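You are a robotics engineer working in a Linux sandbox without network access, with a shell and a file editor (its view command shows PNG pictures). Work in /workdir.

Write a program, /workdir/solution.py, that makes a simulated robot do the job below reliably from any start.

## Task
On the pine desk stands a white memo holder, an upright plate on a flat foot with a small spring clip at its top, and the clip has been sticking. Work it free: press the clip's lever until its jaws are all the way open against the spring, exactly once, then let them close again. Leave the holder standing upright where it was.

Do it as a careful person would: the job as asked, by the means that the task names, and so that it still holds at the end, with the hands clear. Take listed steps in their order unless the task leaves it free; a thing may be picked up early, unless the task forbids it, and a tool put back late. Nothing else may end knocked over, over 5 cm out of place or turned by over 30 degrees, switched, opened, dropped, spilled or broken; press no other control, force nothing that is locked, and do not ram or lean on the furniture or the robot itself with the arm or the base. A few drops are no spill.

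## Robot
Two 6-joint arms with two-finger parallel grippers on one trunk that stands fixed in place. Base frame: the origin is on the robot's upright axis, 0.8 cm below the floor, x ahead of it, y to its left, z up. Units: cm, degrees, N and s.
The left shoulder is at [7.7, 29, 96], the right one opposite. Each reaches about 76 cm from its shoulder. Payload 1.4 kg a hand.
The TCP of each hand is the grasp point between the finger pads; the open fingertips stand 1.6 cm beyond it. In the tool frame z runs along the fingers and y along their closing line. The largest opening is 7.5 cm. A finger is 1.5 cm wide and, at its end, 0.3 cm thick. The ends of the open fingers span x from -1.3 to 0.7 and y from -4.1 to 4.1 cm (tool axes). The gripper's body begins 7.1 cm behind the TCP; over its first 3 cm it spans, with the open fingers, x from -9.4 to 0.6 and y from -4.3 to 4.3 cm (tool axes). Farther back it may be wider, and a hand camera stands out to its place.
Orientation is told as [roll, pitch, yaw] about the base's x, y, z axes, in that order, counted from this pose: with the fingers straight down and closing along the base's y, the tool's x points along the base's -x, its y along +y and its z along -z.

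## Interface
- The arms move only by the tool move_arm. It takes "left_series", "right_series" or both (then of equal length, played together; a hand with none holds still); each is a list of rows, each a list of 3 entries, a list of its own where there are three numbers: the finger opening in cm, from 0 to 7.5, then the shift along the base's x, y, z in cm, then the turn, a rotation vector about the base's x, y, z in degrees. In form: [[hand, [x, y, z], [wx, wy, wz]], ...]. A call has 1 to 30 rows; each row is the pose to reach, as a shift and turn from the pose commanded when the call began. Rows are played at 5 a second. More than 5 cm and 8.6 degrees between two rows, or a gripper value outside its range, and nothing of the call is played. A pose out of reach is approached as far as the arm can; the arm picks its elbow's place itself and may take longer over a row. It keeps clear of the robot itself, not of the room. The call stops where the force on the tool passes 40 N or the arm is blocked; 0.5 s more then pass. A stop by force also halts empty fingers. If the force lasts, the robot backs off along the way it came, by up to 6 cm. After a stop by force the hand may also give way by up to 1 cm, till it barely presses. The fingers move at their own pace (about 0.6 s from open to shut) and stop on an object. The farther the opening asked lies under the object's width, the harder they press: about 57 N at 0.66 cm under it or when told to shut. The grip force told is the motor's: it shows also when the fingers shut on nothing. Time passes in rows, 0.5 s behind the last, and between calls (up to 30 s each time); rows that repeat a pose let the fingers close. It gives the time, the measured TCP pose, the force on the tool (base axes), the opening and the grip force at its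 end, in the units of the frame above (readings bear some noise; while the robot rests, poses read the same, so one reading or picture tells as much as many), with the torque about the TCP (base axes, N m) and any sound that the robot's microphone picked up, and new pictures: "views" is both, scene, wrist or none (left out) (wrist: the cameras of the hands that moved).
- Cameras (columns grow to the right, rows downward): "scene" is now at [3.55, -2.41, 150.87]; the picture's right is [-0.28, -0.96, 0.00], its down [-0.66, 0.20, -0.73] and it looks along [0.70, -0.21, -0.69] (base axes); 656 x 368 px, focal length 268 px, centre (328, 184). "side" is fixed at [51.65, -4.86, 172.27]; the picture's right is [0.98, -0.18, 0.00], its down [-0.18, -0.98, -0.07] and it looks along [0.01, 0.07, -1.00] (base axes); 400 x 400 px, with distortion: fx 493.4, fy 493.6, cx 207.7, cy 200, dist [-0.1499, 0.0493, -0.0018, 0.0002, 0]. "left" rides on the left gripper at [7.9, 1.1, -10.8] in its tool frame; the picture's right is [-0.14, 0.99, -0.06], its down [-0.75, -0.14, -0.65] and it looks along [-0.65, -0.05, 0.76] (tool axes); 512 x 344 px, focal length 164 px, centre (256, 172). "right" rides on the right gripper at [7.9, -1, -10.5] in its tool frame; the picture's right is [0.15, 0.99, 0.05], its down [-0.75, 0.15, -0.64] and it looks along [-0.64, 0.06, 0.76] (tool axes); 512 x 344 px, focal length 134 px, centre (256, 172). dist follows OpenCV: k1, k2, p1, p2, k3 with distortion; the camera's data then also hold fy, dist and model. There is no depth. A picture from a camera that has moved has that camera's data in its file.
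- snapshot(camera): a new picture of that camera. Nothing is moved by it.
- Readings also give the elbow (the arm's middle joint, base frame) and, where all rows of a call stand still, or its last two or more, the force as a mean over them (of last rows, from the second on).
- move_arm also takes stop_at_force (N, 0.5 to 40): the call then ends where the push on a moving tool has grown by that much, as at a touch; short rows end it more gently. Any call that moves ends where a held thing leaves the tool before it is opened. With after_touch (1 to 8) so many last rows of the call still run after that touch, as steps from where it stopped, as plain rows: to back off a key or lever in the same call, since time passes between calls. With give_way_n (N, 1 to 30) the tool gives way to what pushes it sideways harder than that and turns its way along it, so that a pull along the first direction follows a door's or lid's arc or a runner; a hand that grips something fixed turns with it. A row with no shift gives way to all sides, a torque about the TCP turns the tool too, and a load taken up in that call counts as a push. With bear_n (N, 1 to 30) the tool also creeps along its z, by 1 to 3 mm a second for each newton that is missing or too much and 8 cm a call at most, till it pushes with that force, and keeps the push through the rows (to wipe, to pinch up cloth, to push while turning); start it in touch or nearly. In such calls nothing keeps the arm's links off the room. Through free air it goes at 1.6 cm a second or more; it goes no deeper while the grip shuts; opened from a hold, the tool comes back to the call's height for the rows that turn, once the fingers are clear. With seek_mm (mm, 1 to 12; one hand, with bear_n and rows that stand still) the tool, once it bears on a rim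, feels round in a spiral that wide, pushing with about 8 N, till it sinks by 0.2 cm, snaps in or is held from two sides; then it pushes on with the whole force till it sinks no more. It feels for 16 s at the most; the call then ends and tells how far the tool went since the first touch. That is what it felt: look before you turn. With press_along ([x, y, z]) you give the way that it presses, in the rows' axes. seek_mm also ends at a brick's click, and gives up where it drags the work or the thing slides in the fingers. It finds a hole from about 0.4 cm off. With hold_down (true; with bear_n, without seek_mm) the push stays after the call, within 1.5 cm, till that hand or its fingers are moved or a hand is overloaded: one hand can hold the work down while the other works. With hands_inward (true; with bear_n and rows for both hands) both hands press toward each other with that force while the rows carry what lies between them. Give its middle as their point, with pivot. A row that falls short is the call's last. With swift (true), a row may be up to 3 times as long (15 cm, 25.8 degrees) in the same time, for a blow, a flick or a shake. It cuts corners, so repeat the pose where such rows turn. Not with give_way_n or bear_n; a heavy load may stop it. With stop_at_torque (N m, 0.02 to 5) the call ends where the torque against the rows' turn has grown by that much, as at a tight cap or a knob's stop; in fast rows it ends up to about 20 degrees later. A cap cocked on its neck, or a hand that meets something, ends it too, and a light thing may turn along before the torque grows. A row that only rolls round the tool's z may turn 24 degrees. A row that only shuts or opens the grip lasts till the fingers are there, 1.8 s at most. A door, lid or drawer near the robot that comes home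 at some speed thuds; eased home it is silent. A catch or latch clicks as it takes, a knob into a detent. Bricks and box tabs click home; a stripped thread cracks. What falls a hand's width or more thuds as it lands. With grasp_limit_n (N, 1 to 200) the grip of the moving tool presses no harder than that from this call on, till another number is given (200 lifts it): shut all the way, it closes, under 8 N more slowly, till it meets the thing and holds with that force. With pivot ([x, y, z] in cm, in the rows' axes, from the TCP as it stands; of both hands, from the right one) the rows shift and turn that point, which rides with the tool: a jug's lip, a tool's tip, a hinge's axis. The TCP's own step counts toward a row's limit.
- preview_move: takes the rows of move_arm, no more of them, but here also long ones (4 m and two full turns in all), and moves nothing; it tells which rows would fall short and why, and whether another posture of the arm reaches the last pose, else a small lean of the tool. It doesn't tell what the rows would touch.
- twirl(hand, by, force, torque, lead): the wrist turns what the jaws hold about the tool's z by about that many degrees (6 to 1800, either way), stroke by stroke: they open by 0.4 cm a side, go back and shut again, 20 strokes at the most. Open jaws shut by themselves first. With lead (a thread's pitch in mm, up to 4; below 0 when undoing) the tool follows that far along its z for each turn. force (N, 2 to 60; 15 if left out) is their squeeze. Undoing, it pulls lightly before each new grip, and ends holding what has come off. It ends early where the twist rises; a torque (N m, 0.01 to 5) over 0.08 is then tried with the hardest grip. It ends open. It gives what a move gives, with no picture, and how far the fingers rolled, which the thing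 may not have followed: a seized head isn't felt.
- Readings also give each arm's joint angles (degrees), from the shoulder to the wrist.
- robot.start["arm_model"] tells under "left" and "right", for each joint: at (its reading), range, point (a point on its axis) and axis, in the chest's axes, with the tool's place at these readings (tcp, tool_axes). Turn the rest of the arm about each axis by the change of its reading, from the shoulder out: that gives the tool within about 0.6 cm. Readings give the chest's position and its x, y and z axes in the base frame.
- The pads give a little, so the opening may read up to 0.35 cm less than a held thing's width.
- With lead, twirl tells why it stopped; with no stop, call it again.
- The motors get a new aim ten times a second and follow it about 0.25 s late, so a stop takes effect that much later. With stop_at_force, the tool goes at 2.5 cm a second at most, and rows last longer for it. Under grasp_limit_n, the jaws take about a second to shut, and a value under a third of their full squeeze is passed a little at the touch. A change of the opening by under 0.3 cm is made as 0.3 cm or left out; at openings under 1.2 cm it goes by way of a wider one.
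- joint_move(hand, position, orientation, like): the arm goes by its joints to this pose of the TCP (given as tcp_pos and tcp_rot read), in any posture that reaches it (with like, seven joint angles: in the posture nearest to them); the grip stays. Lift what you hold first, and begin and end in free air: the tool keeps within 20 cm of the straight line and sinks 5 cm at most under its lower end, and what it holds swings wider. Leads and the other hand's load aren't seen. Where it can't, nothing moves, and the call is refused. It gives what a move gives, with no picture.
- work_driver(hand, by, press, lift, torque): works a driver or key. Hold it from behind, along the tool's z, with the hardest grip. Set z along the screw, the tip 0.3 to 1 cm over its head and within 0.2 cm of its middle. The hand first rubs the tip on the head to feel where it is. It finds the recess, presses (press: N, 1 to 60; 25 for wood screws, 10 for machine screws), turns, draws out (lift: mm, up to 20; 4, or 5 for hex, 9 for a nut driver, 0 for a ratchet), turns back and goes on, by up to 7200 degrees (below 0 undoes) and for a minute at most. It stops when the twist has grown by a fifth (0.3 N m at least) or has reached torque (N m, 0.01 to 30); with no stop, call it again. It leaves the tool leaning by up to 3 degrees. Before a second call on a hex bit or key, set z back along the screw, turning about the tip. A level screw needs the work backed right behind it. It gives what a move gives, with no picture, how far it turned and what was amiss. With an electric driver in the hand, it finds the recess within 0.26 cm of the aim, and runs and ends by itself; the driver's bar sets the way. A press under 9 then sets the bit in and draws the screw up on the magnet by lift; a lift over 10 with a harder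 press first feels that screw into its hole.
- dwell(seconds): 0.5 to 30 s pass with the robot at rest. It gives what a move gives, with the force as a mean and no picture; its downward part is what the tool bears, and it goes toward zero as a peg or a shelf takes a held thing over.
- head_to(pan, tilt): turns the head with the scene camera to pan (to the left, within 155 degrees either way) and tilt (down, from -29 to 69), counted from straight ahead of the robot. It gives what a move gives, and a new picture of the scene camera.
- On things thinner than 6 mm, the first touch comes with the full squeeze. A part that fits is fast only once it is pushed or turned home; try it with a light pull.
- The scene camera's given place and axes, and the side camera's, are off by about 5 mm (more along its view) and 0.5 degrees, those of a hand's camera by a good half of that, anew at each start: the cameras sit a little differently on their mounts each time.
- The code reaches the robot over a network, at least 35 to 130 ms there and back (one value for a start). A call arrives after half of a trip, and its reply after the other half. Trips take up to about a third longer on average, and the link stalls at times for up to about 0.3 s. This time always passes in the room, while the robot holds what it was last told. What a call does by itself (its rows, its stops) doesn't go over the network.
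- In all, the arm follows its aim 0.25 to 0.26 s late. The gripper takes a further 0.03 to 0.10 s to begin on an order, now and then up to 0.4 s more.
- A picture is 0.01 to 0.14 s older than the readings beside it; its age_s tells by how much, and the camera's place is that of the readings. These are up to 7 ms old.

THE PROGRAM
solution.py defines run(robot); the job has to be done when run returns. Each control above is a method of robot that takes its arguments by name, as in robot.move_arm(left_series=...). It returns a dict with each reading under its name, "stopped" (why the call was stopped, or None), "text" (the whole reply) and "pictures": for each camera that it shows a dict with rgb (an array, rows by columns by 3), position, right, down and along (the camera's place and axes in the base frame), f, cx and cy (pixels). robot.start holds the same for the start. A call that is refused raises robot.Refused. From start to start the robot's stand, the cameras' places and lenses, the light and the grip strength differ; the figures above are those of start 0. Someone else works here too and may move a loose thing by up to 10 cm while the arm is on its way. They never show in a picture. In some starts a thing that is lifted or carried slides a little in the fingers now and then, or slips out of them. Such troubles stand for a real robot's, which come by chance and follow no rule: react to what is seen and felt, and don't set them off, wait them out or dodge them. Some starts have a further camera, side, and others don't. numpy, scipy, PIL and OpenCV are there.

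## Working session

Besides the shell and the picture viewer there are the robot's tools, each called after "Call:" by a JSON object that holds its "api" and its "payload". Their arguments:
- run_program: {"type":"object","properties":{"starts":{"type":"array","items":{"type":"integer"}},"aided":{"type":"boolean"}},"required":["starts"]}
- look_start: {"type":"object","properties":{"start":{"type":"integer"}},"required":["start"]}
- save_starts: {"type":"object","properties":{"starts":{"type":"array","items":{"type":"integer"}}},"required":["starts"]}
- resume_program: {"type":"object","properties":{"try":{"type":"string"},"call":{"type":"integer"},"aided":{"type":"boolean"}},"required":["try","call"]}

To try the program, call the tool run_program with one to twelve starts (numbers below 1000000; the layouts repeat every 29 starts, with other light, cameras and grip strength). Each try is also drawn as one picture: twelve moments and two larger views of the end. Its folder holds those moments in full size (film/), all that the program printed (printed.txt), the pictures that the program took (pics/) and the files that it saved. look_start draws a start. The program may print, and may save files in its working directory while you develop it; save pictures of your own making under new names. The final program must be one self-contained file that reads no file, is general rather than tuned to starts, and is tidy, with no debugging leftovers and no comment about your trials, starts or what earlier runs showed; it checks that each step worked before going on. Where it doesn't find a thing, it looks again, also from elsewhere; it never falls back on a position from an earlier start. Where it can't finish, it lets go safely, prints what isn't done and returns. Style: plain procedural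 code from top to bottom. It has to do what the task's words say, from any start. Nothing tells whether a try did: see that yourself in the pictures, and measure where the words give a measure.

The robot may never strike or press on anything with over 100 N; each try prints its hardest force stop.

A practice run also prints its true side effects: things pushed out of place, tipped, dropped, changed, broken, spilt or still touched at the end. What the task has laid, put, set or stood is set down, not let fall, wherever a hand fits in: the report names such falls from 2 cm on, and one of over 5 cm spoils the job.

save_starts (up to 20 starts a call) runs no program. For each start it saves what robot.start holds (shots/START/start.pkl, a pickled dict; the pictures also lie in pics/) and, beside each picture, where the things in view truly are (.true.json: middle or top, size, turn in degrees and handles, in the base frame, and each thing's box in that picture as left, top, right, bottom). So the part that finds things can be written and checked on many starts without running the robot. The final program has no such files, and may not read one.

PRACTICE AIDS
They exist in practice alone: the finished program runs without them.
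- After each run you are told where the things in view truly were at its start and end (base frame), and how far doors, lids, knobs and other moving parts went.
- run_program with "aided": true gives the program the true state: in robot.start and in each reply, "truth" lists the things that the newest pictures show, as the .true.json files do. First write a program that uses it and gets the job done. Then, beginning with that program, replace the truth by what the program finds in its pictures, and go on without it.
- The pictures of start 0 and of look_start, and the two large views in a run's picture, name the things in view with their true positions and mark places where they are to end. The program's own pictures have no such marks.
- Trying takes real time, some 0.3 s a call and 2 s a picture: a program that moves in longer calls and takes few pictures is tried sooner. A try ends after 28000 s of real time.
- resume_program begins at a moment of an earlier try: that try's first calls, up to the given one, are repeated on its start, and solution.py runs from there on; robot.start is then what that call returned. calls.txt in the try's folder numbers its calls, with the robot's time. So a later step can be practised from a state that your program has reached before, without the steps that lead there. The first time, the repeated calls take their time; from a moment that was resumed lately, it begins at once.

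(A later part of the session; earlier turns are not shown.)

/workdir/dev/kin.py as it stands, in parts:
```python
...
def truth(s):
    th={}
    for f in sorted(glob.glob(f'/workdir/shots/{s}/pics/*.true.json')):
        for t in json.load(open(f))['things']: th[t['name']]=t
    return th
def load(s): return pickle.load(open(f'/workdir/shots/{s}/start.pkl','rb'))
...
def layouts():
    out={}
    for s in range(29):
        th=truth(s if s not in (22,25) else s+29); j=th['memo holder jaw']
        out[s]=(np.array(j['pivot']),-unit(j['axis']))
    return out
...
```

View /workdir/pics/v.png

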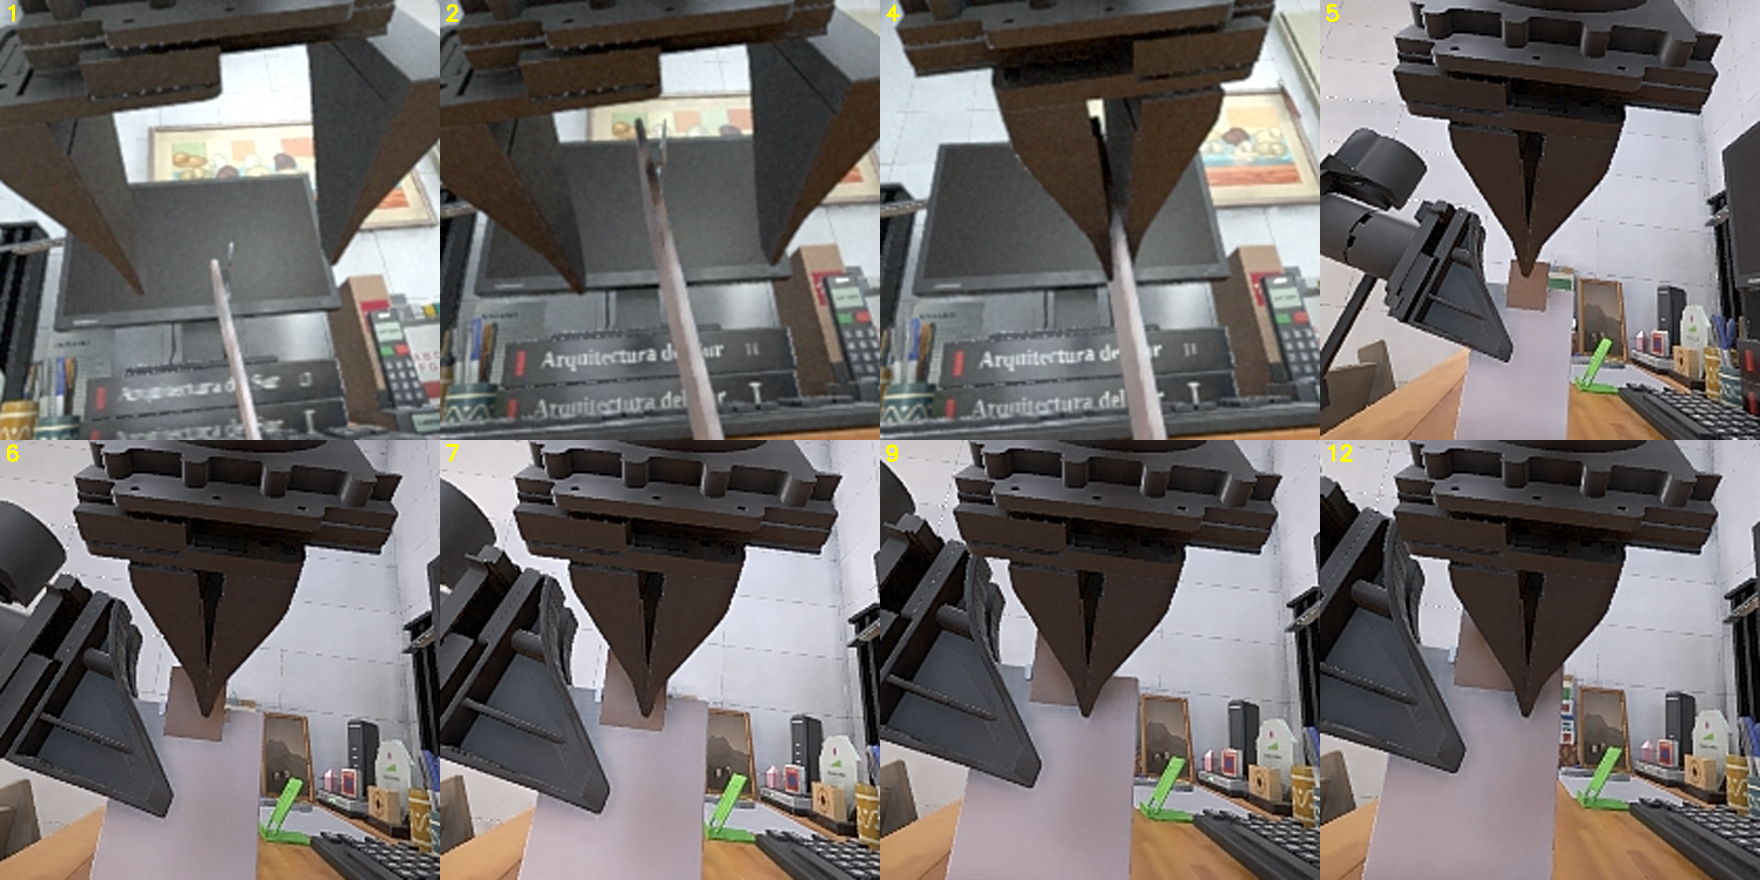

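```bash
cd /workdir/dev; python kin.py; python - <<'E'
from kin import *
st=load(0)
for h in('left','right'):
    print(h,{k:v for k,v in st['arm_model'][h].items()})
print(st.keys()); print(st['text'][:1500])
for s,(p,a) in layouts().items(): print(s,p,round(np.degrees(np.arctan2(a[1],a[0]))),end=' | ')
print(truth(0)['memo holder'],truth(0)['memo holder jaw'])
E
```

```text
left {'at': [29.64, 13.15, 0.0, 84.81, 81.97, 89.91, 29.45], 'range': [[-148.0, 173.0], [-88.0, 118.0], [0.0, 0.0], [2.0, 175.0], [-88.0, 88.0], [2.0, 178.0], [-118.0, 118.0]], 'point': [[6.0, 30.0, -4.09], [7.74, 29.01, 0.0], [7.74, 29.01, 0.0], [12.96, 26.04, 25.71], [34.77, 13.63, 28.26], [38.21, 11.67, 20.86], [34.78, 13.62, 17.33]], 'axis': [[0.0, 0.0, -1.0], [0.4945, 0.8692, 0.0], [0.0, 0.0, 0.0], [0.4945, 0.8692, 0.0], [0.4945, 0.8692, 0.0], [0.8692, -0.4945, 0.0013], [-0.0003, 0.002, 1.0]], 'slides': [False, False, False, False, False, False, False], 'tcp': [30.38, 13.61, 4.23], 'tool_axes': [[-1.0, 0.0032, -0.0003], [0.0032, 1.0, -0.002], [0.0003, -0.002, -1.0]]}
right {'at': [41.27, 11.05, 0.0, 87.31, 81.35, 90.08, 41.13], 'range': [[-148.0, 173.0], [-88.0, 118.0], [0.0, 0.0], [2.0, 175.0], [-88.0, 88.0], [2.0, 178.0], [-118.0, 118.0]], 'point': [[6.0, -30.0, -4.09], [7.5, -28.68, 0.0], [7.5, -28.68, 0.0], [11.3, -25.34, 25.91], [30.18, -8.78, 28.29], [33.18, -6.15, 20.91], [30.23, -8.75, 17.36]], 'axis': [[0.0, 0.0, 1.0], [-0.6596, 0.7516, 0.0], [0.0, 0.0, 0.0], [-0.6596, 0.7516, 0.0], [-0.6596, 0.7516, 0.0], [-0.7516, -0.6596, -0.0052], [0.0048, 0.0024, -1.0]], 'slides': [False, False, False, False, False, False, False], 'tcp': [25.89, -8.73, 4.24], 'tool_axes': [[-1.0, -0.0023, -0.0048], [-0.0023, 1.0, 0.0024], [0.0048, 0.0024, -1.0]]}
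dict_keys(['stopped', 'text', 'time_s', 'left_tcp_pos', 'left_tcp_rot', 'left_contact_force', 'left_torque', 'left_grip_width', 'left_grasp_force', 'left_joint angles', 'left_elbow', 'right_tcp_pos', 'right_tcp_rot', 'right_contact_force', 'right_torque', 'right_grip_width', 'right_grasp_force', 'right_joint angles', 'right_elbow', 'chest position', 'chest axes', 'head pan, tilt', 'pictures', 'arm_model'])
time_s: 0.0
left_tcp_pos: [30.37, 13.61, 100.22]
left_tcp_rot: [-0.1, 0.0, -0.2]
left_contact_force: [-0.4, 0.5, -0.9]
left_torque: [0.0, -0.03, 0.01]
left_grip_width: 7.5
left_grasp_force: 0.0
left_joint angles: [29.6, 13.1, 0.0, 84.8, 82.0, 89.9, 29.5]
left_elbow: [13.0, 26.0, 121.71]
right_tcp_pos: [25.89, -8.73, 100.23]
right_tcp_rot: [0.1, -0.3, 0.1]
right_contact_force: [-0.8, -0.8, 0.7]
right_torque: [0.0, -0.01, 0.0]
right_grip_width: 7.5
right_grasp_force: 0.2
right_joint angles: [41.3, 11.0, 0.0, 87.3, 81.3, 90.1, 41.1]
right_elbow: [11.29, -25.31, 121.91]
chest position: [0.01, -0.01, 95.99]
chest axes: [[1.0, 0.0, 0.0], [0.0, 1.0, 0.0], [0.0, 0.0, 1.0]]
head pan, tilt: [-16.5, 43.5]
0 [64.5 -0.8 88.6] -49 | 1 [69.   1.2 89. ] 7 | 2 [66.3  1.3 88.6] -59 | 3 [66.7 10.7 88.1] -78 | 4 [70.  10.5 86.8] 20 | 5 [68.7 -3.8 88.3] 10 | 6 [68.5  5.8 89. ] -64 | 7 [65.3  1.9 89.3] -30 | 8 [67.6 14.1 89. ] -19 | 9 [68.7  3.1 88.8] -76 | 10 [68.7 -3.9 89.1] -48 | 11 [65.3  9.  88.4] 6 | 12 [69.2  2.3 87.4] -91 | 13 [64.2  7.7 88.8] -41 | 14 [75.2 -1.6 87.2] -65 | 15 [63.8 10.6 88.7] -83 | 16 [68.9 -9.4 89.2] -68 | 17 [63.2 -2.8 88. ] -99 | 18 [65.4 13.3 89.1] -73 | 19 [70.8  6.1 89.6] -8 | 20 [68.9 -7.4 87.8] -68 | 21 [70.9 -3.3 88.1] -68 | 22 [63.9 -2.7 90. ] 3 | 23 [68.6 13.9 88.1] 13 | 24 [71.9  6.9 88.8] -86 | 25 [70.  -9.  88.2] -27 | 26 [72.9 -4.3 89.3] -26 | 27 [72.1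 -2.4 88.4] 9 | 28 [69.9 -1.6 88.1] -61 | {'name': 'memo holder', 'centre': [65.1, -0.3, 82.4], 'size': [8.0, 4.7, 13.3], 'yaw': -50.0, 'tilt': 0, 'foot_top_z': [75.8, 89.0], 'box': [250, 175, 302, 219]} {'name': 'memo holder jaw', 'centre': [64.4, -0.8, 89.1], 'moves': 'turns', 'axis': [-0.65, 0.76, 0.0], 'pivot': [64.5, -0.8, 88.6], 'now': -0.0, 'shut_open': [0.0, 25.0], 'box': [272, 189, 289, 203]}Traceback (most recent call last):
  File "/workdir/dev/kin.py", line 25, in <module>
    q=np.array(r['right_joint angles'])[J]; p,R,_=fk(m,q); print(p.round(2),rpy_of(R).round(1),r['right_tcp_pos'],r['right_tcp_rot'])
                                                  ~~^^^^^
TypeError: fk() missing 1 required positional argument: 'chest'
```

```bash
cd /workdir/dev; cat > core.py <<'E'
import cv2
import numpy as np
from scipy.spatial.transform import Rotation

UP = np.array([0.0, 0.0, 1.0])
TOOL_DOWN = np.diag([-1.0, 1.0, -1.0])
SIDE = {"left": 1, "right": -1}
OTHER = {"left": "right", "right": "left"}
JOINTS = [0, 1, 3, 4, 5, 6]
JOINT_STIFFNESS = np.array([140.0, 140.0, 140.0, 17.5, 17.5, 17.5])   # N cm per degree
LEAST_ELBOW_BEND = 16.0
LEAN = 8.0
PIVOT = np.array([0.0, -0.87, 13.63])
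HALF_WIDTH = 4.25


class Failed(Exception):
    pass


def unit(v):
    return np.asarray(v, float) / np.linalg.norm(v)


def turn(axis, degrees):
    return cv2.Rodrigues(unit(axis) * np.radians(degrees))[0]


def turn_between(start, end):
    return Rotation.from_matrix(end @ start.T).as_rotvec(degrees=True)


def axes_from(z, y):
    z = unit(z)
    y = unit(y - z * (y @ z))
    return np.column_stack([np.cross(y, z), y, z])


def forward(rig, hand, angles):
    model = rig["model"][hand]
    rot, shift, points, axes = np.eye(3), rig["chest"], [], []
    for angle, j in zip(angles, JOINTS):
        point, axis = np.array(model["point"][j]), unit(model["axis"][j])
        points.append(rot @ point + shift)
        axes.append(rot @ axis)
        rot = rot @ turn(axis, angle - model["at"][j])
        shift = points[-1] - rot @ point
    return rot @ model["tcp"] + shift, rot @ np.array(model["tool_axes"]).T, np.array(points), np.array(axes)


def inverse(rig, hand, position, rot, guess=None):
    low, high = np.array(rig["model"][hand]["range"])[JOINTS].T + [[3.0], [-3.0]]
    low[2] = LEAST_ELBOW_BEND
    angles = np.array([15.0, 30, 90, -20, 90, 0]) if guess is None else np.array(guess)
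    for _ in range(40):
        p, r, points, axes = forward(rig, hand, angles)
        error = np.r_[position - p, 0.3 * turn_between(r, rot)]
        if np.linalg.norm(error) < 0.02:
            return angles
        jacobian = np.vstack([np.radians(np.cross(axes, p - points)).T, 0.3 * axes.T])
        step = np.linalg.solve(jacobian.T @ jacobian + 1e-4 * np.eye(6), jacobian.T @ error)
        moved = np.clip(angles + step * min(1.0, 20 / np.abs(step).max()), low, high)
        if np.abs(moved - angles).max() < 0.005:
            break
        angles = moved
    return None


def measured(rig, hand):
    return np.array(rig["reply"][hand + "_joint angles"])[JOINTS]


def tool_pose(rig, hand):
    rot = Rotation.from_euler("xyz", rig["reply"][hand + "_tcp_rot"], degrees=True).as_matrix()
    return np.array(rig["reply"][hand + "_tcp_pos"]), rot @ TOOL_DOWN


def move(rig, routes, step=3.0, rest=2, **options):
    """Leads each hand through its list of joint aims, in rows of at most `step` cm."""
    paths = {hand: [rig["aim"][hand]] for hand in routes}
    for goals in zip(*routes.values()):
        spans = [0.5]
        for hand, goal in zip(routes, goals):
            poses = [forward(rig, hand, q)[:2] for q in np.linspace(paths[hand][-1], goal, 7)]
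            spans += [6 * max(np.linalg.norm(b[0] - a[0]), np.linalg.norm(turn_between(a[1], b[1])) / 2) / step
                      for a, b in zip(poses, poses[1:])]
        for hand, goal in zip(routes, goals):
            paths[hand] += list(np.linspace(paths[hand][-1], goal, int(np.ceil(max(spans))) + 1)[1:])
    paths = {hand: path[1:] + path[-1:] * rest for hand, path in paths.items()}
    count = len(next(iter(paths.values())))
    for first in range(0, count, 30):
        series = {}
        for hand, path in paths.items():
            p0, r0 = forward(rig, hand, rig["aim"][hand])[:2]
            poses = [forward(rig, hand, q)[:2] for q in path[first:first + 30]]
            series[hand + "_series"] = [[rig["grip"][hand], (p - p0).tolist(), turn_between(r0, r).tolist()]
                                        for p, r in poses]
            rig["aim"][hand] = path[first:first + 30][-1]
        rig["reply"] = rig["robot"].move_arm(**series, **options)
        if rig["reply"]["stopped"]:
            for hand in routes:
                rig["aim"][hand] = measured(rig, hand)
            raise Failed("a move was stopped: " + str(rig["reply"]["stopped"]))


def settle(rig, hand, goal, tolerance=0.15, rounds=4):
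    """The joints are soft: shifts the aim until the readings agree with the goal."""
    target = forward(rig, hand, goal)[0]
    for _ in range(rounds):
        if np.linalg.norm(tool_pose(rig, hand)[0] - target) < tolerance:
            break
        move(rig, {hand: [rig["aim"][hand] + 0.7 * (goal - measured(rig, hand))]}, step=1.0, rest=1)


def set_grip(rig, hand, opening):
    rig["grip"][hand] = opening
    move(rig, {hand: [rig["aim"][hand]]}, rest=3)


def yield_under(rig, hand, angles, point, force):
    """How far beyond its place each joint must aim for the hand to exert a force at a point."""
    _, _, points, axes = forward(rig, hand, angles)
    return (np.cross(axes, point - points) @ force) / JOINT_STIFFNESS


def make_rig(robot):
    rig = {"robot": robot, "reply": robot.start, "model": robot.start["arm_model"],
           "chest": np.array(robot.start["chest position"]), "grip": {"left": 7.5, "right": 7.5}}
    rig["aim"] = {hand: measured(rig, hand) for hand in SIDE}
    return rig


def on_holder(holder, point):
    return holder["foot"] + holder["axes"] @ (holder["scale"] * np.asarray(point))


def turned(holder, degrees, centre=None, shift=0.0):
    centre = holder["foot"] if centre is None else centre
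    rot = turn(UP, degrees)
    return dict(holder, foot=centre + rot @ (holder["foot"] - centre) + shift, axes=rot @ holder["axes"])


FINGER_CORNER = np.array([-0.85, 0.0, 1.6])
GRIPS = [(15.0, 2.6, 2.9), (10.0, 2.2, 1.9), (4.0, 1.8, 1.2)]   # pitch, inset from the edge, drop under the pivot


def grip_pose(holder, hand, grip):
    pitch, inset, drop = grip
    along = SIDE[hand] * holder["axes"][:, 0]
    rising = holder["axes"] @ turn([1, 0, 0], -LEAN) @ UP
    behind = np.cross(rising, holder["axes"][:, 0])
    k = holder["scale"]
    corner = on_holder(holder, PIVOT) + 0.76 * k * behind - drop * rising + (inset - HALF_WIDTH) * k * along
    rot = axes_from(along * np.cos(np.radians(pitch)) - rising * np.sin(np.radians(pitch)), SIDE[hand] * behind)
    return corner - rot @ FINGER_CORNER, rot


TIP = np.array([-0.25, 0.0, 1.6])
PRESS_POINT = PIVOT + [0.0, -0.35, 2.05]
PRESS_DIP = 9.0
WRIST_OFFSET_ANGLE = 12.5


def press_line(holder):
    back = unit(holder["axes"][:, 1] * [1, 1, 0])
    return back * np.cos(np.radians(PRESS_DIP)) - UP * np.sin(np.radians(PRESS_DIP))


def press_pose(holder, hand, advance):
    push = press_line(holder)
    outward = -SIDE[hand] * unit(np.cross(push, UP))
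    rot = axes_from(push, np.cross(push, outward)) @ turn([0, 1, 0], -WRIST_OFFSET_ANGLE)
    return on_holder(holder, PRESS_POINT) + advance * push - rot @ TIP, rot
E
cat > t5.py <<'E'
from core import *
import kin,time,types
st=kin.load(0); rig=make_rig(types.SimpleNamespace(start=st))
def hol(s):
    th=kin.truth(s if s not in (22,25) else s+29); H=th['memo holder']; j=th['memo holder jaw']
    ax=-unit(j['axis']); return dict(foot=np.array([*H['centre'][:2],H['foot_top_z'][0]]),axes=np.column_stack([ax,np.cross(UP,ax),UP]),scale=H['size'][2]/14.09)
if __name__=='__main__':
  for s in range(29):
    h=hol(s); t=time.time(); yaw=np.degrees(np.arctan2(h['axes'][1,0],h['axes'][0,0]))
    line=f"{s:2d} {h['foot']} k{h['scale']:.2f} yaw{yaw:4.0f} "
    for g in GRIPS:
        res=None
        for d in range(0,40,2):
            for hand in SIDE:
                p,R=grip_pose(h,hand,g); p,R=grip_pose(turned(h,SIDE[hand]*d,p),hand,g)
                q=inverse(rig,hand,p,R)
                if q is not None: res=(hand[0],d,round((p+R@[7.9,0,-10.8])[2]-h['foot'][2],1)); break
            if res: break
        line+=f'{res} '
    ok=''
    for y in range(-100,10,10):
        hh=turned(h,y-yaw); a=inverse(rig,'left',*grip_pose(hh,'left',GRIPS[1])); b=inverse(rig,'right',*press_pose(hh,'right',1.5))
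        ok+='#' if a is not None and b is not None else 'a' if a is not None else 'b' if b is not None else '.'
    print(line,ok,round(time.time()-t,1))
E
python t5.py
```

```text
 0 [65.1 -0.3 75.8] k0.94 yaw -49 ('l', 0, np.float64(4.7)) ('l', 0, np.float64(4.5)) ('l', 0, np.float64(3.8))  bb#######aa 0.1Traceback (most recent call last):
  File "/workdir/dev/t5.py", line 9, in <module>
    h=hol(s); t=time.time(); yaw=np.degrees(np.arctan2(h['axes'][1,0],h['axes'][0,0]))
  File "/workdir/dev/t5.py", line 5, in hol
    th=kin.truth(s if s not in (22,25) else s+29); H=th['memo holder']; j=th['memo holder jaw']
                                                     ~~^^^^^^^^^^^^^^^
KeyError: 'memo holder'
```

```bash
cd /workdir/dev; python - <<'E'
import kin,os
for s in sorted(map(int,os.listdir('/workdir/shots'))):
    th=kin.truth(s)
    if 'memo holder' not in th or 'memo holder jaw' not in th: print(s,s%29,[k for k in th if 'memo' in k])
E
```

```text
1 1 ['memo holder jaw']
4 4 ['memo holder jaw']
10 10 ['memo holder jaw']
12 12 ['memo holder jaw']
14 14 ['memo holder jaw']
16 16 ['memo holder jaw']
19 19 ['memo holder jaw']
21 21 ['memo holder jaw']
22 22 ['memo holder']
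24 24 ['memo holder jaw']
25 25 []
26 26 ['memo holder jaw']
27 27 ['memo holder jaw']
28 28 ['memo holder jaw']
30 1 ['memo holder jaw']
33 4 ['memo holder jaw']
41 12 ['memo holder jaw']
43 14 ['memo holder jaw']
53 24 ['memo holder jaw']
1000 14 ['memo holder jaw']
5002 14 ['memo holder jaw']
77777 28 ['memo holder jaw']
500000 11 ['memo holder jaw']
654321 23 ['memo holder jaw']
888888 9 ['memo holder jaw']
999999 21 ['memo holder jaw']
```

```bash
cd /workdir/dev; python - <<'E'
import re
s=open('t5.py').read()
s=s.replace("""; H=th['memo holder']; j=th['memo holder jaw']
    ax=-unit(j['axis']); return dict(foot=np.array([*H['centre'][:2],H['foot_top_z'][0]]),axes=np.column_stack([ax,np.cross(UP,ax),UP]),scale=H['size'][2]/14.09)""","""; H=th.get('memo holder'); j=th['memo holder jaw']
    ax=-unit(j['axis']); k=H['size'][2]/14.09 if H else (j['pivot'][2]-75.1)/13.63; A=np.column_stack([ax,np.cross(UP,ax),UP])
    return dict(foot=(j['pivot']-k*A@PIVOT).round(1),axes=A,scale=k)""").replace("round((p+R@[7.9,0,-10.8])[2]-h['foot'][2],1)","round(float((p+R@[7.9,0,-10.8])[2]-h['foot'][2]),1)")
open('t5.py','w').write(s)
E
python t5.py
```

```text
 0 [65.1 -0.3 75.7] k0.94 yaw -49 ('l', 0, 4.7) ('l', 0, 4.5) ('l', 0, 3.8)  bb#######aa 0.1
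 1 [68.9  2.1 75.1] k1.02 yaw   7 ('l', 0, 5.7) ('l', 0, 5.5) ('l', 0, 4.8)  bbb######aa 0.1
 2 [67.   1.7 75. ] k1.00 yaw -59 ('l', 0, 5.5) ('l', 0, 5.3) ('l', 0, 4.6)  bb#######aa 0.0
 3 [67.5 10.9 75.3] k0.94 yaw -78 ('l', 2, 4.6) ('l', 0, 4.4) ('l', 0, 3.7)  .bb######aa 0.1
 4 [69.7 11.2 75.1] k0.86 yaw  20 ('l', 0, 3.5) ('l', 0, 3.3) ('l', 0, 2.6)  ..b#####aaa 0.1
 5 [68.6 -3.  75.6] k0.93 yaw  10 ('l', 0, 4.5) ('l', 0, 4.3) ('l', 0, 3.6)  bbb######aa 0.1
 6 [69.3  6.2 75.1] k1.02 yaw -64 ('l', 0, 5.8) ('l', 0, 5.5) ('l', 0, 4.8)  bbb######aa 0.1
 7 [65.7  2.7 75.5] k1.01 yaw -30 ('l', 0, 5.7) ('l', 0, 5.4) ('l', 0, 4.8)  bb#######aa 0.0
 8 [67.9 15.  74.7] k1.05 yaw -19 ('l', 0, 6.1) ('l', 0, 5.9) ('l', 0, 5.2)  ..b#####aaa 0.1
 9 [69.6  3.3 75. ] k1.01 yaw -76 ('l', 4, 5.7) ('l', 0, 5.4) ('l', 0, 4.8)  bbb######aa 0.1
10 [69.4 -3.3 75.1] k1.03 yaw -48 ('l', 0, 5.8) ('l', 0, 5.6) ('l', 0, 4.9)  bbb######aa 0.1
11 [65.2  9.8 75.2] k0.97 yaw   6 ('l', 0, 5.0) ('l', 0, 4.8) ('l', 0, 4.1)  bb########a 0.0
12 [70.   2.3 75.1] k0.90 yaw -91 ('l', 24, 4.1) ('l', 20, 3.9) ('l', 16, 3.2)  bbb######aa 0.5
13 [64.8  8.3 75.7] k0.96 yaw -41 ('l', 0, 4.9) ('l', 0, 4.7) ('l', 0, 4.0)  bb########a 0.0
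14 [75.9 -1.3 75.1] k0.89 yaw -65 ('l', 22, 3.9) ('l', 16, 3.7) ('l', 12, 3.0)  .bbbb##aaaa 0.5
15 [64.7 10.7 74.3] k1.06 yaw -83 ('l', 2, 6.2) ('l', 0, 6.0) ('l', 0, 5.3)  bb########a 0.1
16 [69.7 -9.1 75.1] k1.03 yaw -68 ('l', 4, 5.9) ('l', 0, 5.7) ('l', 0, 5.0)  bbbb####aaa 0.1
17 [64.  -2.9 74.7] k0.97 yaw -99 ('r', 0, 5.1) ('r', 0, 4.9) ('r', 0, 4.2)  bb#######aa 0.1
18 [66.3 13.6 74.5] k1.07 yaw -73 ('l', 0, 6.4) ('l', 0, 6.2) ('l', 0, 5.5)  .bb######aa 0.1
19 [70.9  7.  75.1] k1.06 yaw  -8 ('l', 0, 6.3) ('l', 0, 6.1) ('l', 0, 5.4)  .bb#####aaa 0.1
20 [69.7 -7.1 75. ] k0.94 yaw -68 ('l', 2, 4.6) ('l', 0, 4.4) ('l', 0, 3.7)  bbb#####aaa 0.1
21 [71.7 -3.  75.1] k0.95 yaw -68 ('l', 6, 4.8) ('l', 2, 4.6) ('l', 0, 3.9)  bbbb####aaa 0.1
22 [63.9 -1.8 75.8] k1.04 yaw   3 ('l', 0, 6.0) ('l', 0, 5.8) ('l', 0, 5.1)  bb#######aa 0.0
23 [68.4 14.7 74.6] k0.99 yaw  13 ('l', 0, 5.4) ('l', 0, 5.2) ('l', 0, 4.5)  ...#####aaa 0.1
24 [72.8  7.  75.1] k1.01 yaw -86 ('l', 26, 5.5) ('l', 22, 5.3) ('l', 18, 4.6)  ..bb###aaaa 0.6
25 [70.4 -8.3 75.2] k0.95 yaw -27 ('l', 0, 4.8) ('l', 0, 4.6) ('l', 0, 3.9)  bbbb####aaa 0.1
26 [73.3 -3.5 75.1] k1.04 yaw -26 ('l', 0, 6.0) ('l', 0, 5.8) ('l', 0, 5.1)  bbbb####aaa 0.1
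27 [72.  -1.6 75.1] k0.98 yaw   9 ('l', 0, 5.1) ('l', 0, 4.9) ('l', 0, 4.2)  bbbb####aaa 0.1
28 [70.6 -1.2 75.1] k0.95 yaw -61 ('l', 0, 4.8) ('l', 0, 4.6) ('l', 0, 3.9)  bbb######aa 0.1
```

```bash
cd /workdir/dev; sed -i 's/^GRIPS = .*/GRIPS = [(25.0, 2.6, 3.4), (20.0, 2.6, 3.1), (15.0, 2.6, 2.9), (10.0, 2.2, 1.9), (5.0, 1.8, 1.2)]   # pitch, inset from the edge, drop under the pivot/' core.py
cat > plan.py <<'E'


def yaw_of(holder):
    return np.degrees(np.arctan2(holder["axes"][1, 0], holder["axes"][0, 0]))


def skewed_grip_pose(holder, hand, grip, skew):
    return grip_pose(turned(holder, skew, grip_pose(holder, hand, grip)[0]), hand, grip)


def work_turn(rig, holder, hand, grip):
    """The least turn of the held holder that lets the other hand press square on the lever with reach to spare."""
    for degrees in sorted(range(-90, 91, 5), key=abs):
        trials = [turned(holder, degrees + spare) for spare in (0, -8 * SIDE[hand], 8 * SIDE[hand])]
        if (inverse(rig, hand, *grip_pose(trials[1], hand, grip)) is not None
                and inverse(rig, OTHER[hand], *press_pose(trials[2], OTHER[hand], 2.0)) is not None
                and inverse(rig, hand, *grip_pose(trials[0], hand, grip)) is not None
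                and inverse(rig, OTHER[hand], *press_pose(trials[0], OTHER[hand], 2.0)) is not None):
            return degrees
    return None


def choose_grip(rig, holder):
    """The hand, the grip and the least skew against the plate with which the edge can be reached."""
    for skew in range(0, 41, 2):
        for grip in GRIPS:
            for hand in SIDE:
                if (inverse(rig, hand, *skewed_grip_pose(holder, hand, grip, SIDE[hand] * skew)) is not None
                        and work_turn(rig, holder, hand, grip) is not None):
                    return hand, grip, SIDE[hand] * skew
    return None
E
cat > t6.py <<'E'
from t5 import *
exec(open('plan.py').read())
for s in range(29):
    h=hol(s); t=time.time(); c=choose_grip(rig,h)
    if c is None: print(s,None); continue
    w=work_turn(rig,h,c[0],c[1]); hh=turned(h,w)
    print(s,round(yaw_of(h)),c,w,inverse(rig,c[0],*grip_pose(hh,c[0],c[1])).round(),inverse(rig,OTHER[c[0]],*press_pose(hh,OTHER[c[0]],0)).round(),round(time.time()-t,1))
for hand in SIDE:
    for P,pit,yw in (((36,26,101),45,-25),((38,28,100),35,-30)):
        z=turn(UP,SIDE[hand]*yw)@turn([0,1,0],pit)@[1,0,0]
        print(hand,inverse(rig,hand,np.array(P)*[1,SIDE[hand],1],axes_from(z,np.cross(UP,z))))
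E
python t6.py
```

```text
0 -49 ('left', (25.0, 2.6, 3.4), 0) 0 [ 19.  54.  79. -13.  60.  -7.] [ 21.  50.  99. -49.  58. -94.] 0.0
1 7 ('left', (25.0, 2.6, 3.4), 0) -35 [ 22.  54.  78. -17.  81.   5.] [  15.   65.   65.  -23.   31. -103.] 0.2
2 -59 ('left', (25.0, 2.6, 3.4), 0) 0 [ 14.  61.  62.   2.  47. -17.] [ 26.  53.  93. -47.  73. -91.] 0.0
3 -78 ('left', (10.0, 2.2, 1.9), 0) 10 [  1.  64.  66. -15.  23. -16.] [ 38.  65.  70. -36.  94. -87.] 0.1
4 20 ('left', (25.0, 2.6, 3.4), 0) -60 [  8.  57.  77. -14.  58.  -8.] [ 27.  73.  55. -28.  55. -94.] 0.4
5 10 ('left', (25.0, 2.6, 3.4), 0) -40 [ 26.  59.  70. -14.  84.   6.] [  11.   62.   74.  -27.   29. -104.] 0.2
6 -64 ('left', (25.0, 2.6, 3.4), 0) 5 [  9.  65.  53.  10.  43. -21.] [ 29.  60.  77. -38.  76. -90.] 0.0
7 -30 ('left', (25.0, 2.6, 3.4), 0) 0 [ 22.  48.  90. -22.  79.   4.] [  17.   57.   81.  -33.   36. -100.] 0.0
8 -19 ('left', (25.0, 2.6, 3.4), 0) -20 [  4.  48.  87. -16.  56.  -9.] [ 31.  71.  54. -25.  57. -94.] 0.1
9 -76 ('left', (10.0, 2.2, 1.9), 0) 10 [  9.  68.  59. -19.  33.  -7.] [ 29.  58.  82. -41.  82. -89.] 0.1
10 -48 ('left', (25.0, 2.6, 3.4), 0) 0 [21. 65. 55. -2. 62. -5.] [ 16.  55.  88. -41.  52. -95.] 0.0
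11 6 ('left', (25.0, 2.6, 3.4), 0) -25 [ 18.  43. 101. -30.  86.   7.] [  22.   69.   58.  -18.   29. -104.] 0.2
12 -91 ('left', (5.0, 1.8, 1.2), 18) 25 [  9.  73.  58. -32.  33.   0.] [ 28.  61.  81. -43.  82. -89.] 0.8
13 -41 ('left', (25.0, 2.6, 3.4), 0) 0 [ 12.  46.  93. -21.  60.  -6.] [ 27.  57.  84. -41.  56. -94.] 0.0
14 None
15 -83 ('left', (10.0, 2.2, 1.9), 0) 10 [  1.  60.  71.  -9.  19. -23.] [ 41.  60.  78. -39. 102. -86.] 0.1
16 -68 ('left', (10.0, 2.2, 1.9), 0) 10 [ 23.  73.  51. -21.  54.   1.] [ 13.  51.  96. -46.  58. -94.] 0.1
17 -99 ('right', (20.0, 2.6, 3.1), 0) -10 [ 11.  61.  67.   1.  33. -25.] [ 34.  52.  98. -51.  92. -88.] 0.0
18 -73 ('left', (25.0, 2.6, 3.4), 0) 10 [  1.  59.  63.  17.  34. -34.] [ 39.  64.  69. -34.  90. -88.] 0.1
19 -8 ('left', (25.0, 2.6, 3.4), 0) -30 [ 13.  56.  71. -10.  64.  -4.] [ 22.  67.  59. -25.  48. -96.] 0.2
20 -68 ('left', (10.0, 2.2, 1.9), 0) 10 [ 21.  73.  54. -24.  52.   0.] [ 15.  54.  94. -48.  60. -93.] 0.1
21 -68 ('left', (5.0, 1.8, 1.2), 0) 10 [ 16.  74.  55. -32.  47.   3.] [ 19.  59.  83. -42.  65. -92.] 0.1
22 3 ('left', (25.0, 2.6, 3.4), 0) -30 [ 28.  47.  89. -22.  88.   8.] [  12.   51.   89.  -31.   28. -105.] 0.2
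23 13 ('left', (25.0, 2.6, 3.4), 0) -55 [  4.  52.  83. -13.  53. -11.] [ 31.  72.  54. -26.  61. -93.] 0.3
24 -86 ('left', (5.0, 1.8, 1.2), 20) 25 [  5.  72.  55. -29.  34.   1.] [ 29.  68.  61. -30.  78. -90.] 0.9
25 -27 ('left', (25.0, 2.6, 3.4), 0) -5 [30. 72. 45. -2. 85.  6.] [   5.   62.   71.  -23.   26. -107.] 0.0
26 -26 ('left', (25.0, 2.6, 3.4), 0) -10 [23. 73. 39.  3. 75.  2.] [  11.   67.   59.  -21.   35. -101.] 0.1
27 9 ('left', (25.0, 2.6, 3.4), 0) -40 [23. 66. 56. -7. 79.  4.] [  12.   69.   58.  -20.   32. -103.] 0.2
28 -61 ('left', (20.0, 2.6, 3.1), 0) 5 [16. 71. 49. -3. 50. -9.] [ 21.  58.  84. -43.  65. -92.] 0.1
left [  0.88095985 -22.34888035 123.99815687  35.96696197  73.20332873
 -17.57191045]
left [ -9.02170384 -22.14761082 131.24085297  22.93832403  58.94922963
 -24.93557469]
right [  0.93828694 -22.3546702  124.01258286  35.95053104  73.24571529
 -17.53056203]
right [ -8.96893638 -22.16118657 131.26266528  22.91333822  58.99243845
 -24.89783465]
```

```bash
cd /workdir/dev; python - <<'E'
s=open('plan.py').read()
a=s.index('def work_turn'); b=s.index('def choose_grip')
s=s[:a]+'''def work_place(rig, holder, hand, grip):
    """The least turn and pull of the held holder that let the other hand press square on the lever."""
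    options = [(degrees, pull) for degrees in range(-90, 91, 5) for pull in (0, 2, 4, 6)]
    for degrees, pull in sorted(options, key=lambda option: abs(option[0]) + 12 * option[1]):
        trials = [turned(holder, degrees + spare * SIDE[hand], shift=np.array([-pull, 0, 0])) for spare in (-8, 8, 0)]
        if (all(inverse(rig, hand, *grip_pose(trial, hand, grip)) is not None for trial in trials[::2])
                and all(inverse(rig, OTHER[hand], *press_pose(trial, OTHER[hand], 2.0)) is not None
                        for trial in trials[1:])):
            return degrees, np.array([-pull, 0.0, 0.0])
    return None


'''+s[b:].replace('work_turn','work_place')
open('plan.py','w').write(s)
E
cat > e6.py <<'E'
import pickle
READY=np.array([0.,-18,122,32,76,-14])
def thing(r,name):
    for t in r.get('truth',[]) or []:
        if t['name']==name: return t
def true_holder(r,k=None):
    H=thing(r,'memo holder'); j=thing(r,'memo holder jaw')
    if k is None: k=H['size'][2]/14.09
    ax=-unit(j['axis']); ax=unit(ax*[1,1,0]); A=np.column_stack([ax,np.cross(UP,ax),UP])
    return dict(foot=j['pivot']-k*A@PIVOT,axes=A,scale=k)
def reach(rig,hand,pose):
    q=inverse(rig,hand,*pose,guess=measured(rig,hand))
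    if q is None: q=inverse(rig,hand,*pose)
    if q is None: raise Failed('out of reach')
    return q
def run(robot):
    rig=make_rig(robot); log=[]
    try: job(rig,log)
    except Failed as e: print('FAILED',e)
    pickle.dump(log,open('log.pkl','wb'))
def job(rig,log):
    robot=rig['robot']
    def rec(tag,cam,verbose=False):
        r=robot.snapshot(camera=cam); r=dict(r); r['tag']=tag; r['aim']={h:q.copy() for h,q in rig['aim'].items()}; r['last']={k:v for k,v in rig['reply'].items() if k!='pictures'}; log.append(r); return r
    move(rig,{h:[READY] for h in SIDE},step=4.5)
    h=true_holder(rec('head','scene')); k=h['scale']
    A,grip,skew=choose_grip(rig,h); B=OTHER[A]
    print(A,grip,skew,work_place(rig,h,A,grip))
    p,R=skewed_grip_pose(h,A,grip,skew); zh=unit(R[:,2]*[1,1,0]); front=-h['axes'][:,1]
    move(rig,{A:[reach(rig,A,(p-10*zh+8*UP+5*front,R))]}); r=rec('A1',A)
    r=rec('head2','scene'); h=true_holder(r,k)
    A2,grip,skew=choose_grip(rig,h)
    p,R=skewed_grip_pose(h,A,grip,skew); zh=unit(R[:,2]*[1,1,0]); front=-h['axes'][:,1]
    move(rig,{A:[reach(rig,A,(p-5*zh+4*UP,R))]}); rec('A2',A)
    q=reach(rig,A,(p,R)); move(rig,{A:[q]},step=1.5); settle(rig,A,q); rec('A3',A)
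    set_grip(rig,A,2.0); set_grip(rig,A,0.0); rec('A4',A)
    held=turned(h,skew,grip_pose(h,A,grip)[0])
    deg,shift=work_place(rig,h,A,grip); n=max(1,int(abs(deg-skew)/5))
    route=[reach(rig,A,grip_pose(turned(held,(deg-skew)*t,shift=t*(h['foot']+shift-held['foot'])),A,grip)) for t in np.linspace(0,1,n+1)]
    bias=rig['aim'][A]-route[0]
    move(rig,{A:[x+bias for x in route[1:]]},step=1.5); settle(rig,A,route[-1])
    r=rec('head3','scene'); print('width',rig['reply'][A+'_grip_width'],rig['reply'][A+'_grasp_force'],thing(r,'memo holder'))
    w=turned(h,deg,shift=shift)
    rig['grip'][B]=0.0
    p,R=press_pose(w,B,-8)
    move(rig,{B:[reach(rig,B,(p+4*UP-3*R[:,2],R)),reach(rig,B,(p,R))]}); r=rec('B1',B)
    w=true_holder(r,k)
    q=reach(rig,B,press_pose(w,B,-3)); move(rig,{B:[q]},step=1.5); settle(rig,B,q); rec('B2',B)
    q=reach(rig,B,press_pose(w,B,-1)); move(rig,{B:[q]},step=1); settle(rig,B,q); rec('B3',B)
    push=press_line(w); point=on_holder(w,PRESS_POINT)
    qA=measured(rig,A); aimA=rig['aim'][A].copy(); biasB=rig['aim'][B]-q
    pA0,RA0=tool_pose(rig,A); pB0,RB0=tool_pose(rig,B); side=np.cross(UP,unit(push*[1,1,0])); T=np.array([push,side,np.cross(push,side)])
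    for F,adv in ((0,0.2),(2,0.5),(4,0.8),(6,1.1),(8,1.2),(10,1.2),(12,1.2),(15,1.2),(18,1.2),(9,1.2),(0,0),(0,-2)):
        q=reach(rig,B,press_pose(w,B,adv))
        move(rig,{A:[aimA+yield_under(rig,A,qA,point,-F*push)],B:[q+biasB+yield_under(rig,B,q,point,F*push)]},step=0.7,rest=3)
        r=rec(('P',F),B); j=thing(r,'memo holder jaw'); H=thing(r,'memo holder'); pA,RA=tool_pose(rig,A); pB,RB=tool_pose(rig,B)
        print(F,'jaw',j and j['now'],'tilt',H and H['tilt'],'A',(T@(pA-pA0)).round(1),turn_between(RA0,RA).round(),'B',(T@(pB-pB0)).round(1),'F',(T@rig['reply'][A+'_mean force']).round(),(T@rig['reply'][B+'_mean force']).round(),rig['reply'][A+'_grip_width'])
    move(rig,{B:[reach(rig,B,press_pose(w,B,-9)),READY]})
    n=max(1,int(abs(deg)/5)); route=[]
    for t in np.linspace(1,0,n+1):
        x=inverse(rig,A,*grip_pose(turned(h,deg*t,shift=t*shift),A,grip),guess=qA)
        if x is None: break
        route.append(x)
    move(rig,{A:[x+bias for x in route]},step=1.5); settle(rig,A,route[-1])
    for g in (1.5,2.5,4,7.5): set_grip(rig,A,g)
    rec('A5',A)
    p,R=tool_pose(rig,A); zh=unit(R[:,2]*[1,1,0])
    move(rig,{A:[reach(rig,A,(p-5*zh+4*UP,R)),reach(rig,A,(p-10*zh+8*UP,R)),READY]})
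    rec('end','scene')
E
cat core.py plan.py e6.py > ../solution.py
```

```text
(no output)
```

Call:
{"api": "run_program", "payload": {"starts": [0,5], "aided": true}}

```text
start 0: the program crashed; ended at 0 s after 1 calls; force stops 0; side effects: none; picture: runs/009_start0/film.png
truly, at the start (base frame, cm): memo holder jaw middle [64.4, -0.8, 89.1], turned to -0.0 degrees (shut 0.0, open 25.0); blue phone stand back rest middle [54.4, -28.4, 80.6], turned to 27.0 degrees (shut 10.0, open 84.0); blue phone stand middle [54.4, -28.4, 76.4], turned -157.0 degrees; memo holder middle [65.1, -0.3, 82.4], turned -50.0 degrees; mouse middle [46.3, -42.5, 77.8], turned -126.0 degrees; mouse pad middle [45.9, -41.6, 75.9], turned -151.0 degrees
truly, at the end (base frame, cm): memo holder jaw middle [64.4, -0.8, 89.1], turned to -0.0 degrees (shut 0.0, open 25.0); blue phone stand back rest middle [54.4, -28.4, 80.6], turned to 27.0 degrees (shut 10.0, open 84.0); blue phone stand middle [54.4, -28.4, 76.4], turned -157.0 degrees; memo holder middle [65.1, -0.3, 82.4], turned -50.0 degrees; mouse middle [46.3, -42.5, 77.8], turned -126.0 degrees; mouse pad middle [45.9, -41.6, 75.9], turned -151.0 degrees
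truly, parts that move: memo holder jaw turns from 0 (shut) to 25 (open) degrees: -0 at the start, -0 to -0 on the way, -0 at the end; blue phone stand back rest turns from 10 (shut) to 84 (open) degrees: 27 at the start, 27 to 27 on the way, 27 at the end
Traceback (most recent call last):
  File "solution.py", line 222, in run
    try: job(rig,log)
         ~~~^^^^^^^^^
  File "solution.py", line 229, in job
    move(rig,{h:[READY] for h in SIDE},step=4.5)
    ~~~~^^^^^^^^^^^^^^^^^^^^^^^^^^^^^^^^^^^^^^^^
  File "solution.py", line 99, in move
    rig["reply"] = rig["robot"].move_arm(**series, **options)
                   ~~~~~~~~~~~~~~~~~~~~~^^^^^^^^^^^^^^^^^^^^^
Refused: row 7 steps farther than a row can; nothing moved

start 5: the program crashed; ended at 0 s after 1 calls; force stops 0; side effects: none; picture: runs/009_start5/film.png
truly, at the start (base frame, cm): memo holder jaw middle [68.7, -3.9, 88.7], turned to -0.0 degrees (shut 0.0, open 25.0); blue phone stand back rest middle [59.5, -32.7, 80.3], turned to 27.0 degrees (shut 10.0, open 84.0); blue phone stand middle [59.5, -32.7, 76.3], turned -134.0 degrees; memo holder middle [68.5, -3.0, 82.1], turned 11.0 degrees; mouse middle [52.1, -45.0, 77.7], turned -111.0 degrees; mouse pad middle [51.4, -44.2, 75.8], turned -136.0 degrees
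truly, at the end (base frame, cm): memo holder jaw middle [68.7, -3.9, 88.7], turned to -0.0 degrees (shut 0.0, open 25.0); blue phone stand back rest middle [59.5, -32.7, 80.3], turned to 27.0 degrees (shut 10.0, open 84.0); blue phone stand middle [59.5, -32.7, 76.3], turned -134.0 degrees; memo holder middle [68.5, -3.0, 82.1], turned 11.0 degrees; mouse middle [52.1, -45.0, 77.7], turned -111.0 degrees; mouse pad middle [51.4, -44.2, 75.8], turned -136.0 degrees
truly, parts that move: memo holder jaw turns from 0 (shut) to 25 (open) degrees: -0 at the start, -0 to -0 on the way, -0 at the end; blue phone stand back rest turns from 10 (shut) to 84 (open) degrees: 27 at the start, 27 to 27 on the way, 27 at the end
Traceback (most recent call last):
  File "solution.py", line 222, in run
    try: job(rig,log)
         ~~~^^^^^^^^^
  File "solution.py", line 229, in job
    move(rig,{h:[READY] for h in SIDE},step=4.5)
    ~~~~^^^^^^^^^^^^^^^^^^^^^^^^^^^^^^^^^^^^^^^^
  File "solution.py", line 99, in move
    rig["reply"] = rig["robot"].move_arm(**series, **options)
                   ~~~~~~~~~~~~~~~~~~~~~^^^^^^^^^^^^^^^^^^^^^
Refused: row 7 steps farther than a row can; nothing moved
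```

```bash
cd /workdir/dev; sed -i 's/step=4.5/step=3.8/' e6.py; cat core.py plan.py e6.py > ../solution.py
```

```text
(no output)
```

Call:
{"api": "run_program", "payload": {"starts": [0,5], "aided": true}}

```text
start 0: the program crashed; ended at 3 s after 2 calls; force stops 0; side effects: none; picture: runs/010_start0/film.png
truly, at the start (base frame, cm): memo holder jaw middle [64.4, -0.8, 89.1], turned to -0.0 degrees (shut 0.0, open 25.0); blue phone stand back rest middle [54.4, -28.4, 80.6], turned to 27.0 degrees (shut 10.0, open 84.0); blue phone stand middle [54.4, -28.4, 76.4], turned -157.0 degrees; memo holder middle [65.1, -0.3, 82.4], turned -50.0 degrees; mouse middle [46.3, -42.5, 77.8], turned -126.0 degrees; mouse pad middle [45.9, -41.6, 75.9], turned -151.0 degrees
truly, at the end (base frame, cm): memo holder jaw middle [64.4, -0.8, 89.1], turned to -0.0 degrees (shut 0.0, open 25.0); blue phone stand back rest middle [54.4, -28.4, 80.6], turned to 27.0 degrees (shut 10.0, open 84.0); mouse middle [46.3, -42.5, 77.8], turned -126.0 degrees; blue phone stand middle [54.4, -28.4, 76.4], turned -157.0 degrees; mouse left button middle [49.3, -43.3, 78.8], slid to -0.0 (shut 0.0, open 0.2); mouse pad middle [45.9, -41.6, 75.9], turned -151.0 degrees; mouse right button middle [48.0, -45.1, 78.8], slid to -0.0 (shut 0.0, open 0.2); answering machine page key middle [61.2, -37.4, 79.3], slid to -0.0 (shut 0.0, open 0.2); answering machine erase key middle [63.4, -35.9, 79.3], slid to -0.0 (shut 0.0, open 0.2); answering machine play key middle [65.6, -34.5, 79.3], slid to -0.0 (shut 0.0, open 0.2); cordless phone one key middle [67.3, -39.5, 84.6], slid to -0.0 (shut 0.0, open 0.1); cordless phone middle [66.8, -41.2, 84.8],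 turned -147.0 degrees; address book middle [33.0, -52.5, 76.4], turned -132.0 degrees; keyboard number pad three key middle [66.3, -26.1, 77.8], slid to -0.0 (shut 0.0, open 0.3); keyboard number pad six key middle [67.6, -27.5, 77.8], slid to -0.0 (shut 0.0, open 0.3); pine desk right first drawer middle [35.4, -36.7, 64.7], slid to 0.0 (shut 0.0, open 40.0)
truly, parts that move: memo holder jaw turns from 0 (shut) to 25 (open) degrees: -0 at the start, -0 to -0 on the way, -0 at the end; blue phone stand back rest turns from 10 (shut) to 84 (open) degrees: 27 at the start, 27 to 27 on the way, 27 at the end; answering machine page key slides from 0 (shut) to 2 (open) mm: -0 at the start, -0 to -0 on the way, -0 at the end; answering machine erase key slides from 0 (shut) to 2 (open) mm: -0 at the start, -0 to -0 on the way, -0 at the end; answering machine play key slides from 0 (shut) to 2 (open) mm: -0 at the start, -0 to -0 on the way, -0 at the end; cordless phone one key slides from 0 (shut) to 1 (open) mm: -0 at the start, -0 to -0 on the way, -0 at the end; keyboard number pad three key slides from 0 (shut) to 3 (open) mm: -0 at the start, -0 to -0 on the way, -0 at the end; keyboard number pad six key slides from 0 (shut) to 3 (open) mm: -0 at the start, -0 to -0 on the way, -0 at the end
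Traceback (most recent call last):
  File "solution.py", line 222, in run
    try: job(rig,log)
         ~~~^^^^^^^^^
  File "solution.py", line 230, in job
    h=true_holder(rec('head','scene')); k=h['scale']
  File "solution.py", line 212, in true_holder
    if k is None: k=H['size'][2]/14.09
                    ~^^^^^^^^
TypeError: 'NoneType' object is not subscriptable

start 5: the program crashed; ended at 3 s after 2 calls; force stops 0; side effects: none; picture: runs/010_start5/film.png
truly, at the start (base frame, cm): memo holder jaw middle [68.7, -3.9, 88.7], turned to -0.0 degrees (shut 0.0, open 25.0); blue phone stand back rest middle [59.5, -32.7, 80.3], turned to 27.0 degrees (shut 10.0, open 84.0); blue phone stand middle [59.5, -32.7, 76.3], turned -134.0 degrees; memo holder middle [68.5, -3.0, 82.1], turned 11.0 degrees; mouse middle [52.1, -45.0, 77.7], turned -111.0 degrees; mouse pad middle [51.4, -44.2, 75.8], turned -136.0 degrees
truly, at the end (base frame, cm): memo holder jaw middle [68.7, -3.9, 88.7], turned to -0.0 degrees (shut 0.0, open 25.0); blue phone stand back rest middle [59.5, -32.7, 80.3], turned to 27.0 degrees (shut 10.0, open 84.0); mouse middle [52.1, -45.0, 77.7], turned -111.0 degrees; blue phone stand middle [59.5, -32.7, 76.3], turned -134.0 degrees; mouse left button middle [55.1, -44.9, 78.6], slid to -0.0 (shut 0.0, open 0.2); mouse pad middle [51.4, -44.2, 75.8], turned -136.0 degrees; mouse right button middle [54.3, -47.0, 78.6], slid to -0.0 (shut 0.0, open 0.2); answering machine page key middle [65.6, -40.2, 79.1], slid to -0.0 (shut 0.0, open 0.2); address book middle [37.7, -55.9, 76.2], turned -131.0 degrees; pine desk right first drawer middle [39.8, -40.1, 64.5], slid to 0.0 (shut 0.0, open 40.0); keyboard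 number pad three key middle [70.5, -28.9, 77.6], slid to -0.0 (shut 0.0, open 0.3); answering machine play key middle [70.0, -37.3, 79.1], slid to -0.0 (shut 0.0, open 0.2); cordless phone middle [71.3, -43.9, 84.6], turned -146.0 degrees; keyboard number pad two key middle [71.9, -27.6, 77.6], slid to -0.0 (shut 0.0, open 0.3); keyboard number pad six key middle [71.8, -30.3, 77.6], slid to -0.0 (shut 0.0, open 0.3); keyboard number pad zero key middle [71.9, -24.9, 77.6], slid to -0.0 (shut 0.0, open 0.3)
truly, parts that move: memo holder jaw turns from 0 (shut) to 25 (open) degrees: -0 at the start, -0 to -0 on the way, -0 at the end; blue phone stand back rest turns from 10 (shut) to 84 (open) degrees: 27 at the start, 27 to 27 on the way, 27 at the end; pine desk right first drawer slides from 0 (shut) to 400 (open) mm: 0 at the start, 0 to 0 on the way, 0 at the end; keyboard number pad three key slides from 0 (shut) to 3 (open) mm: -0 at the start, -0 to -0 on the way, -0 at the end; answering machine play key slides from 0 (shut) to 2 (open) mm: -0 at the start, -0 to -0 on the way, -0 at the end; keyboard number pad two key slides from 0 (shut) to 3 (open) mm: -0 at the start, -0 to -0 on the way, -0 at the end; keyboard number pad six key slides from 0 (shut) to 3 (open) mm: -0 at the start, -0 to -0 on the way, -0 at the end; keyboard number pad zero key slides from 0 (shut) to 3 (open) mm: -0 at the start, -0 to -0 on the way, -0 at the end
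Traceback (most recent call last):
  File "solution.py", line 222, in run
    try: job(rig,log)
         ~~~^^^^^^^^^
  File "solution.py", line 230, in job
    h=true_holder(rec('head','scene')); k=h['scale']
  File "solution.py", line 212, in true_holder
    if k is None: k=H['size'][2]/14.09
                    ~^^^^^^^^
TypeError: 'NoneType' object is not subscriptable
```

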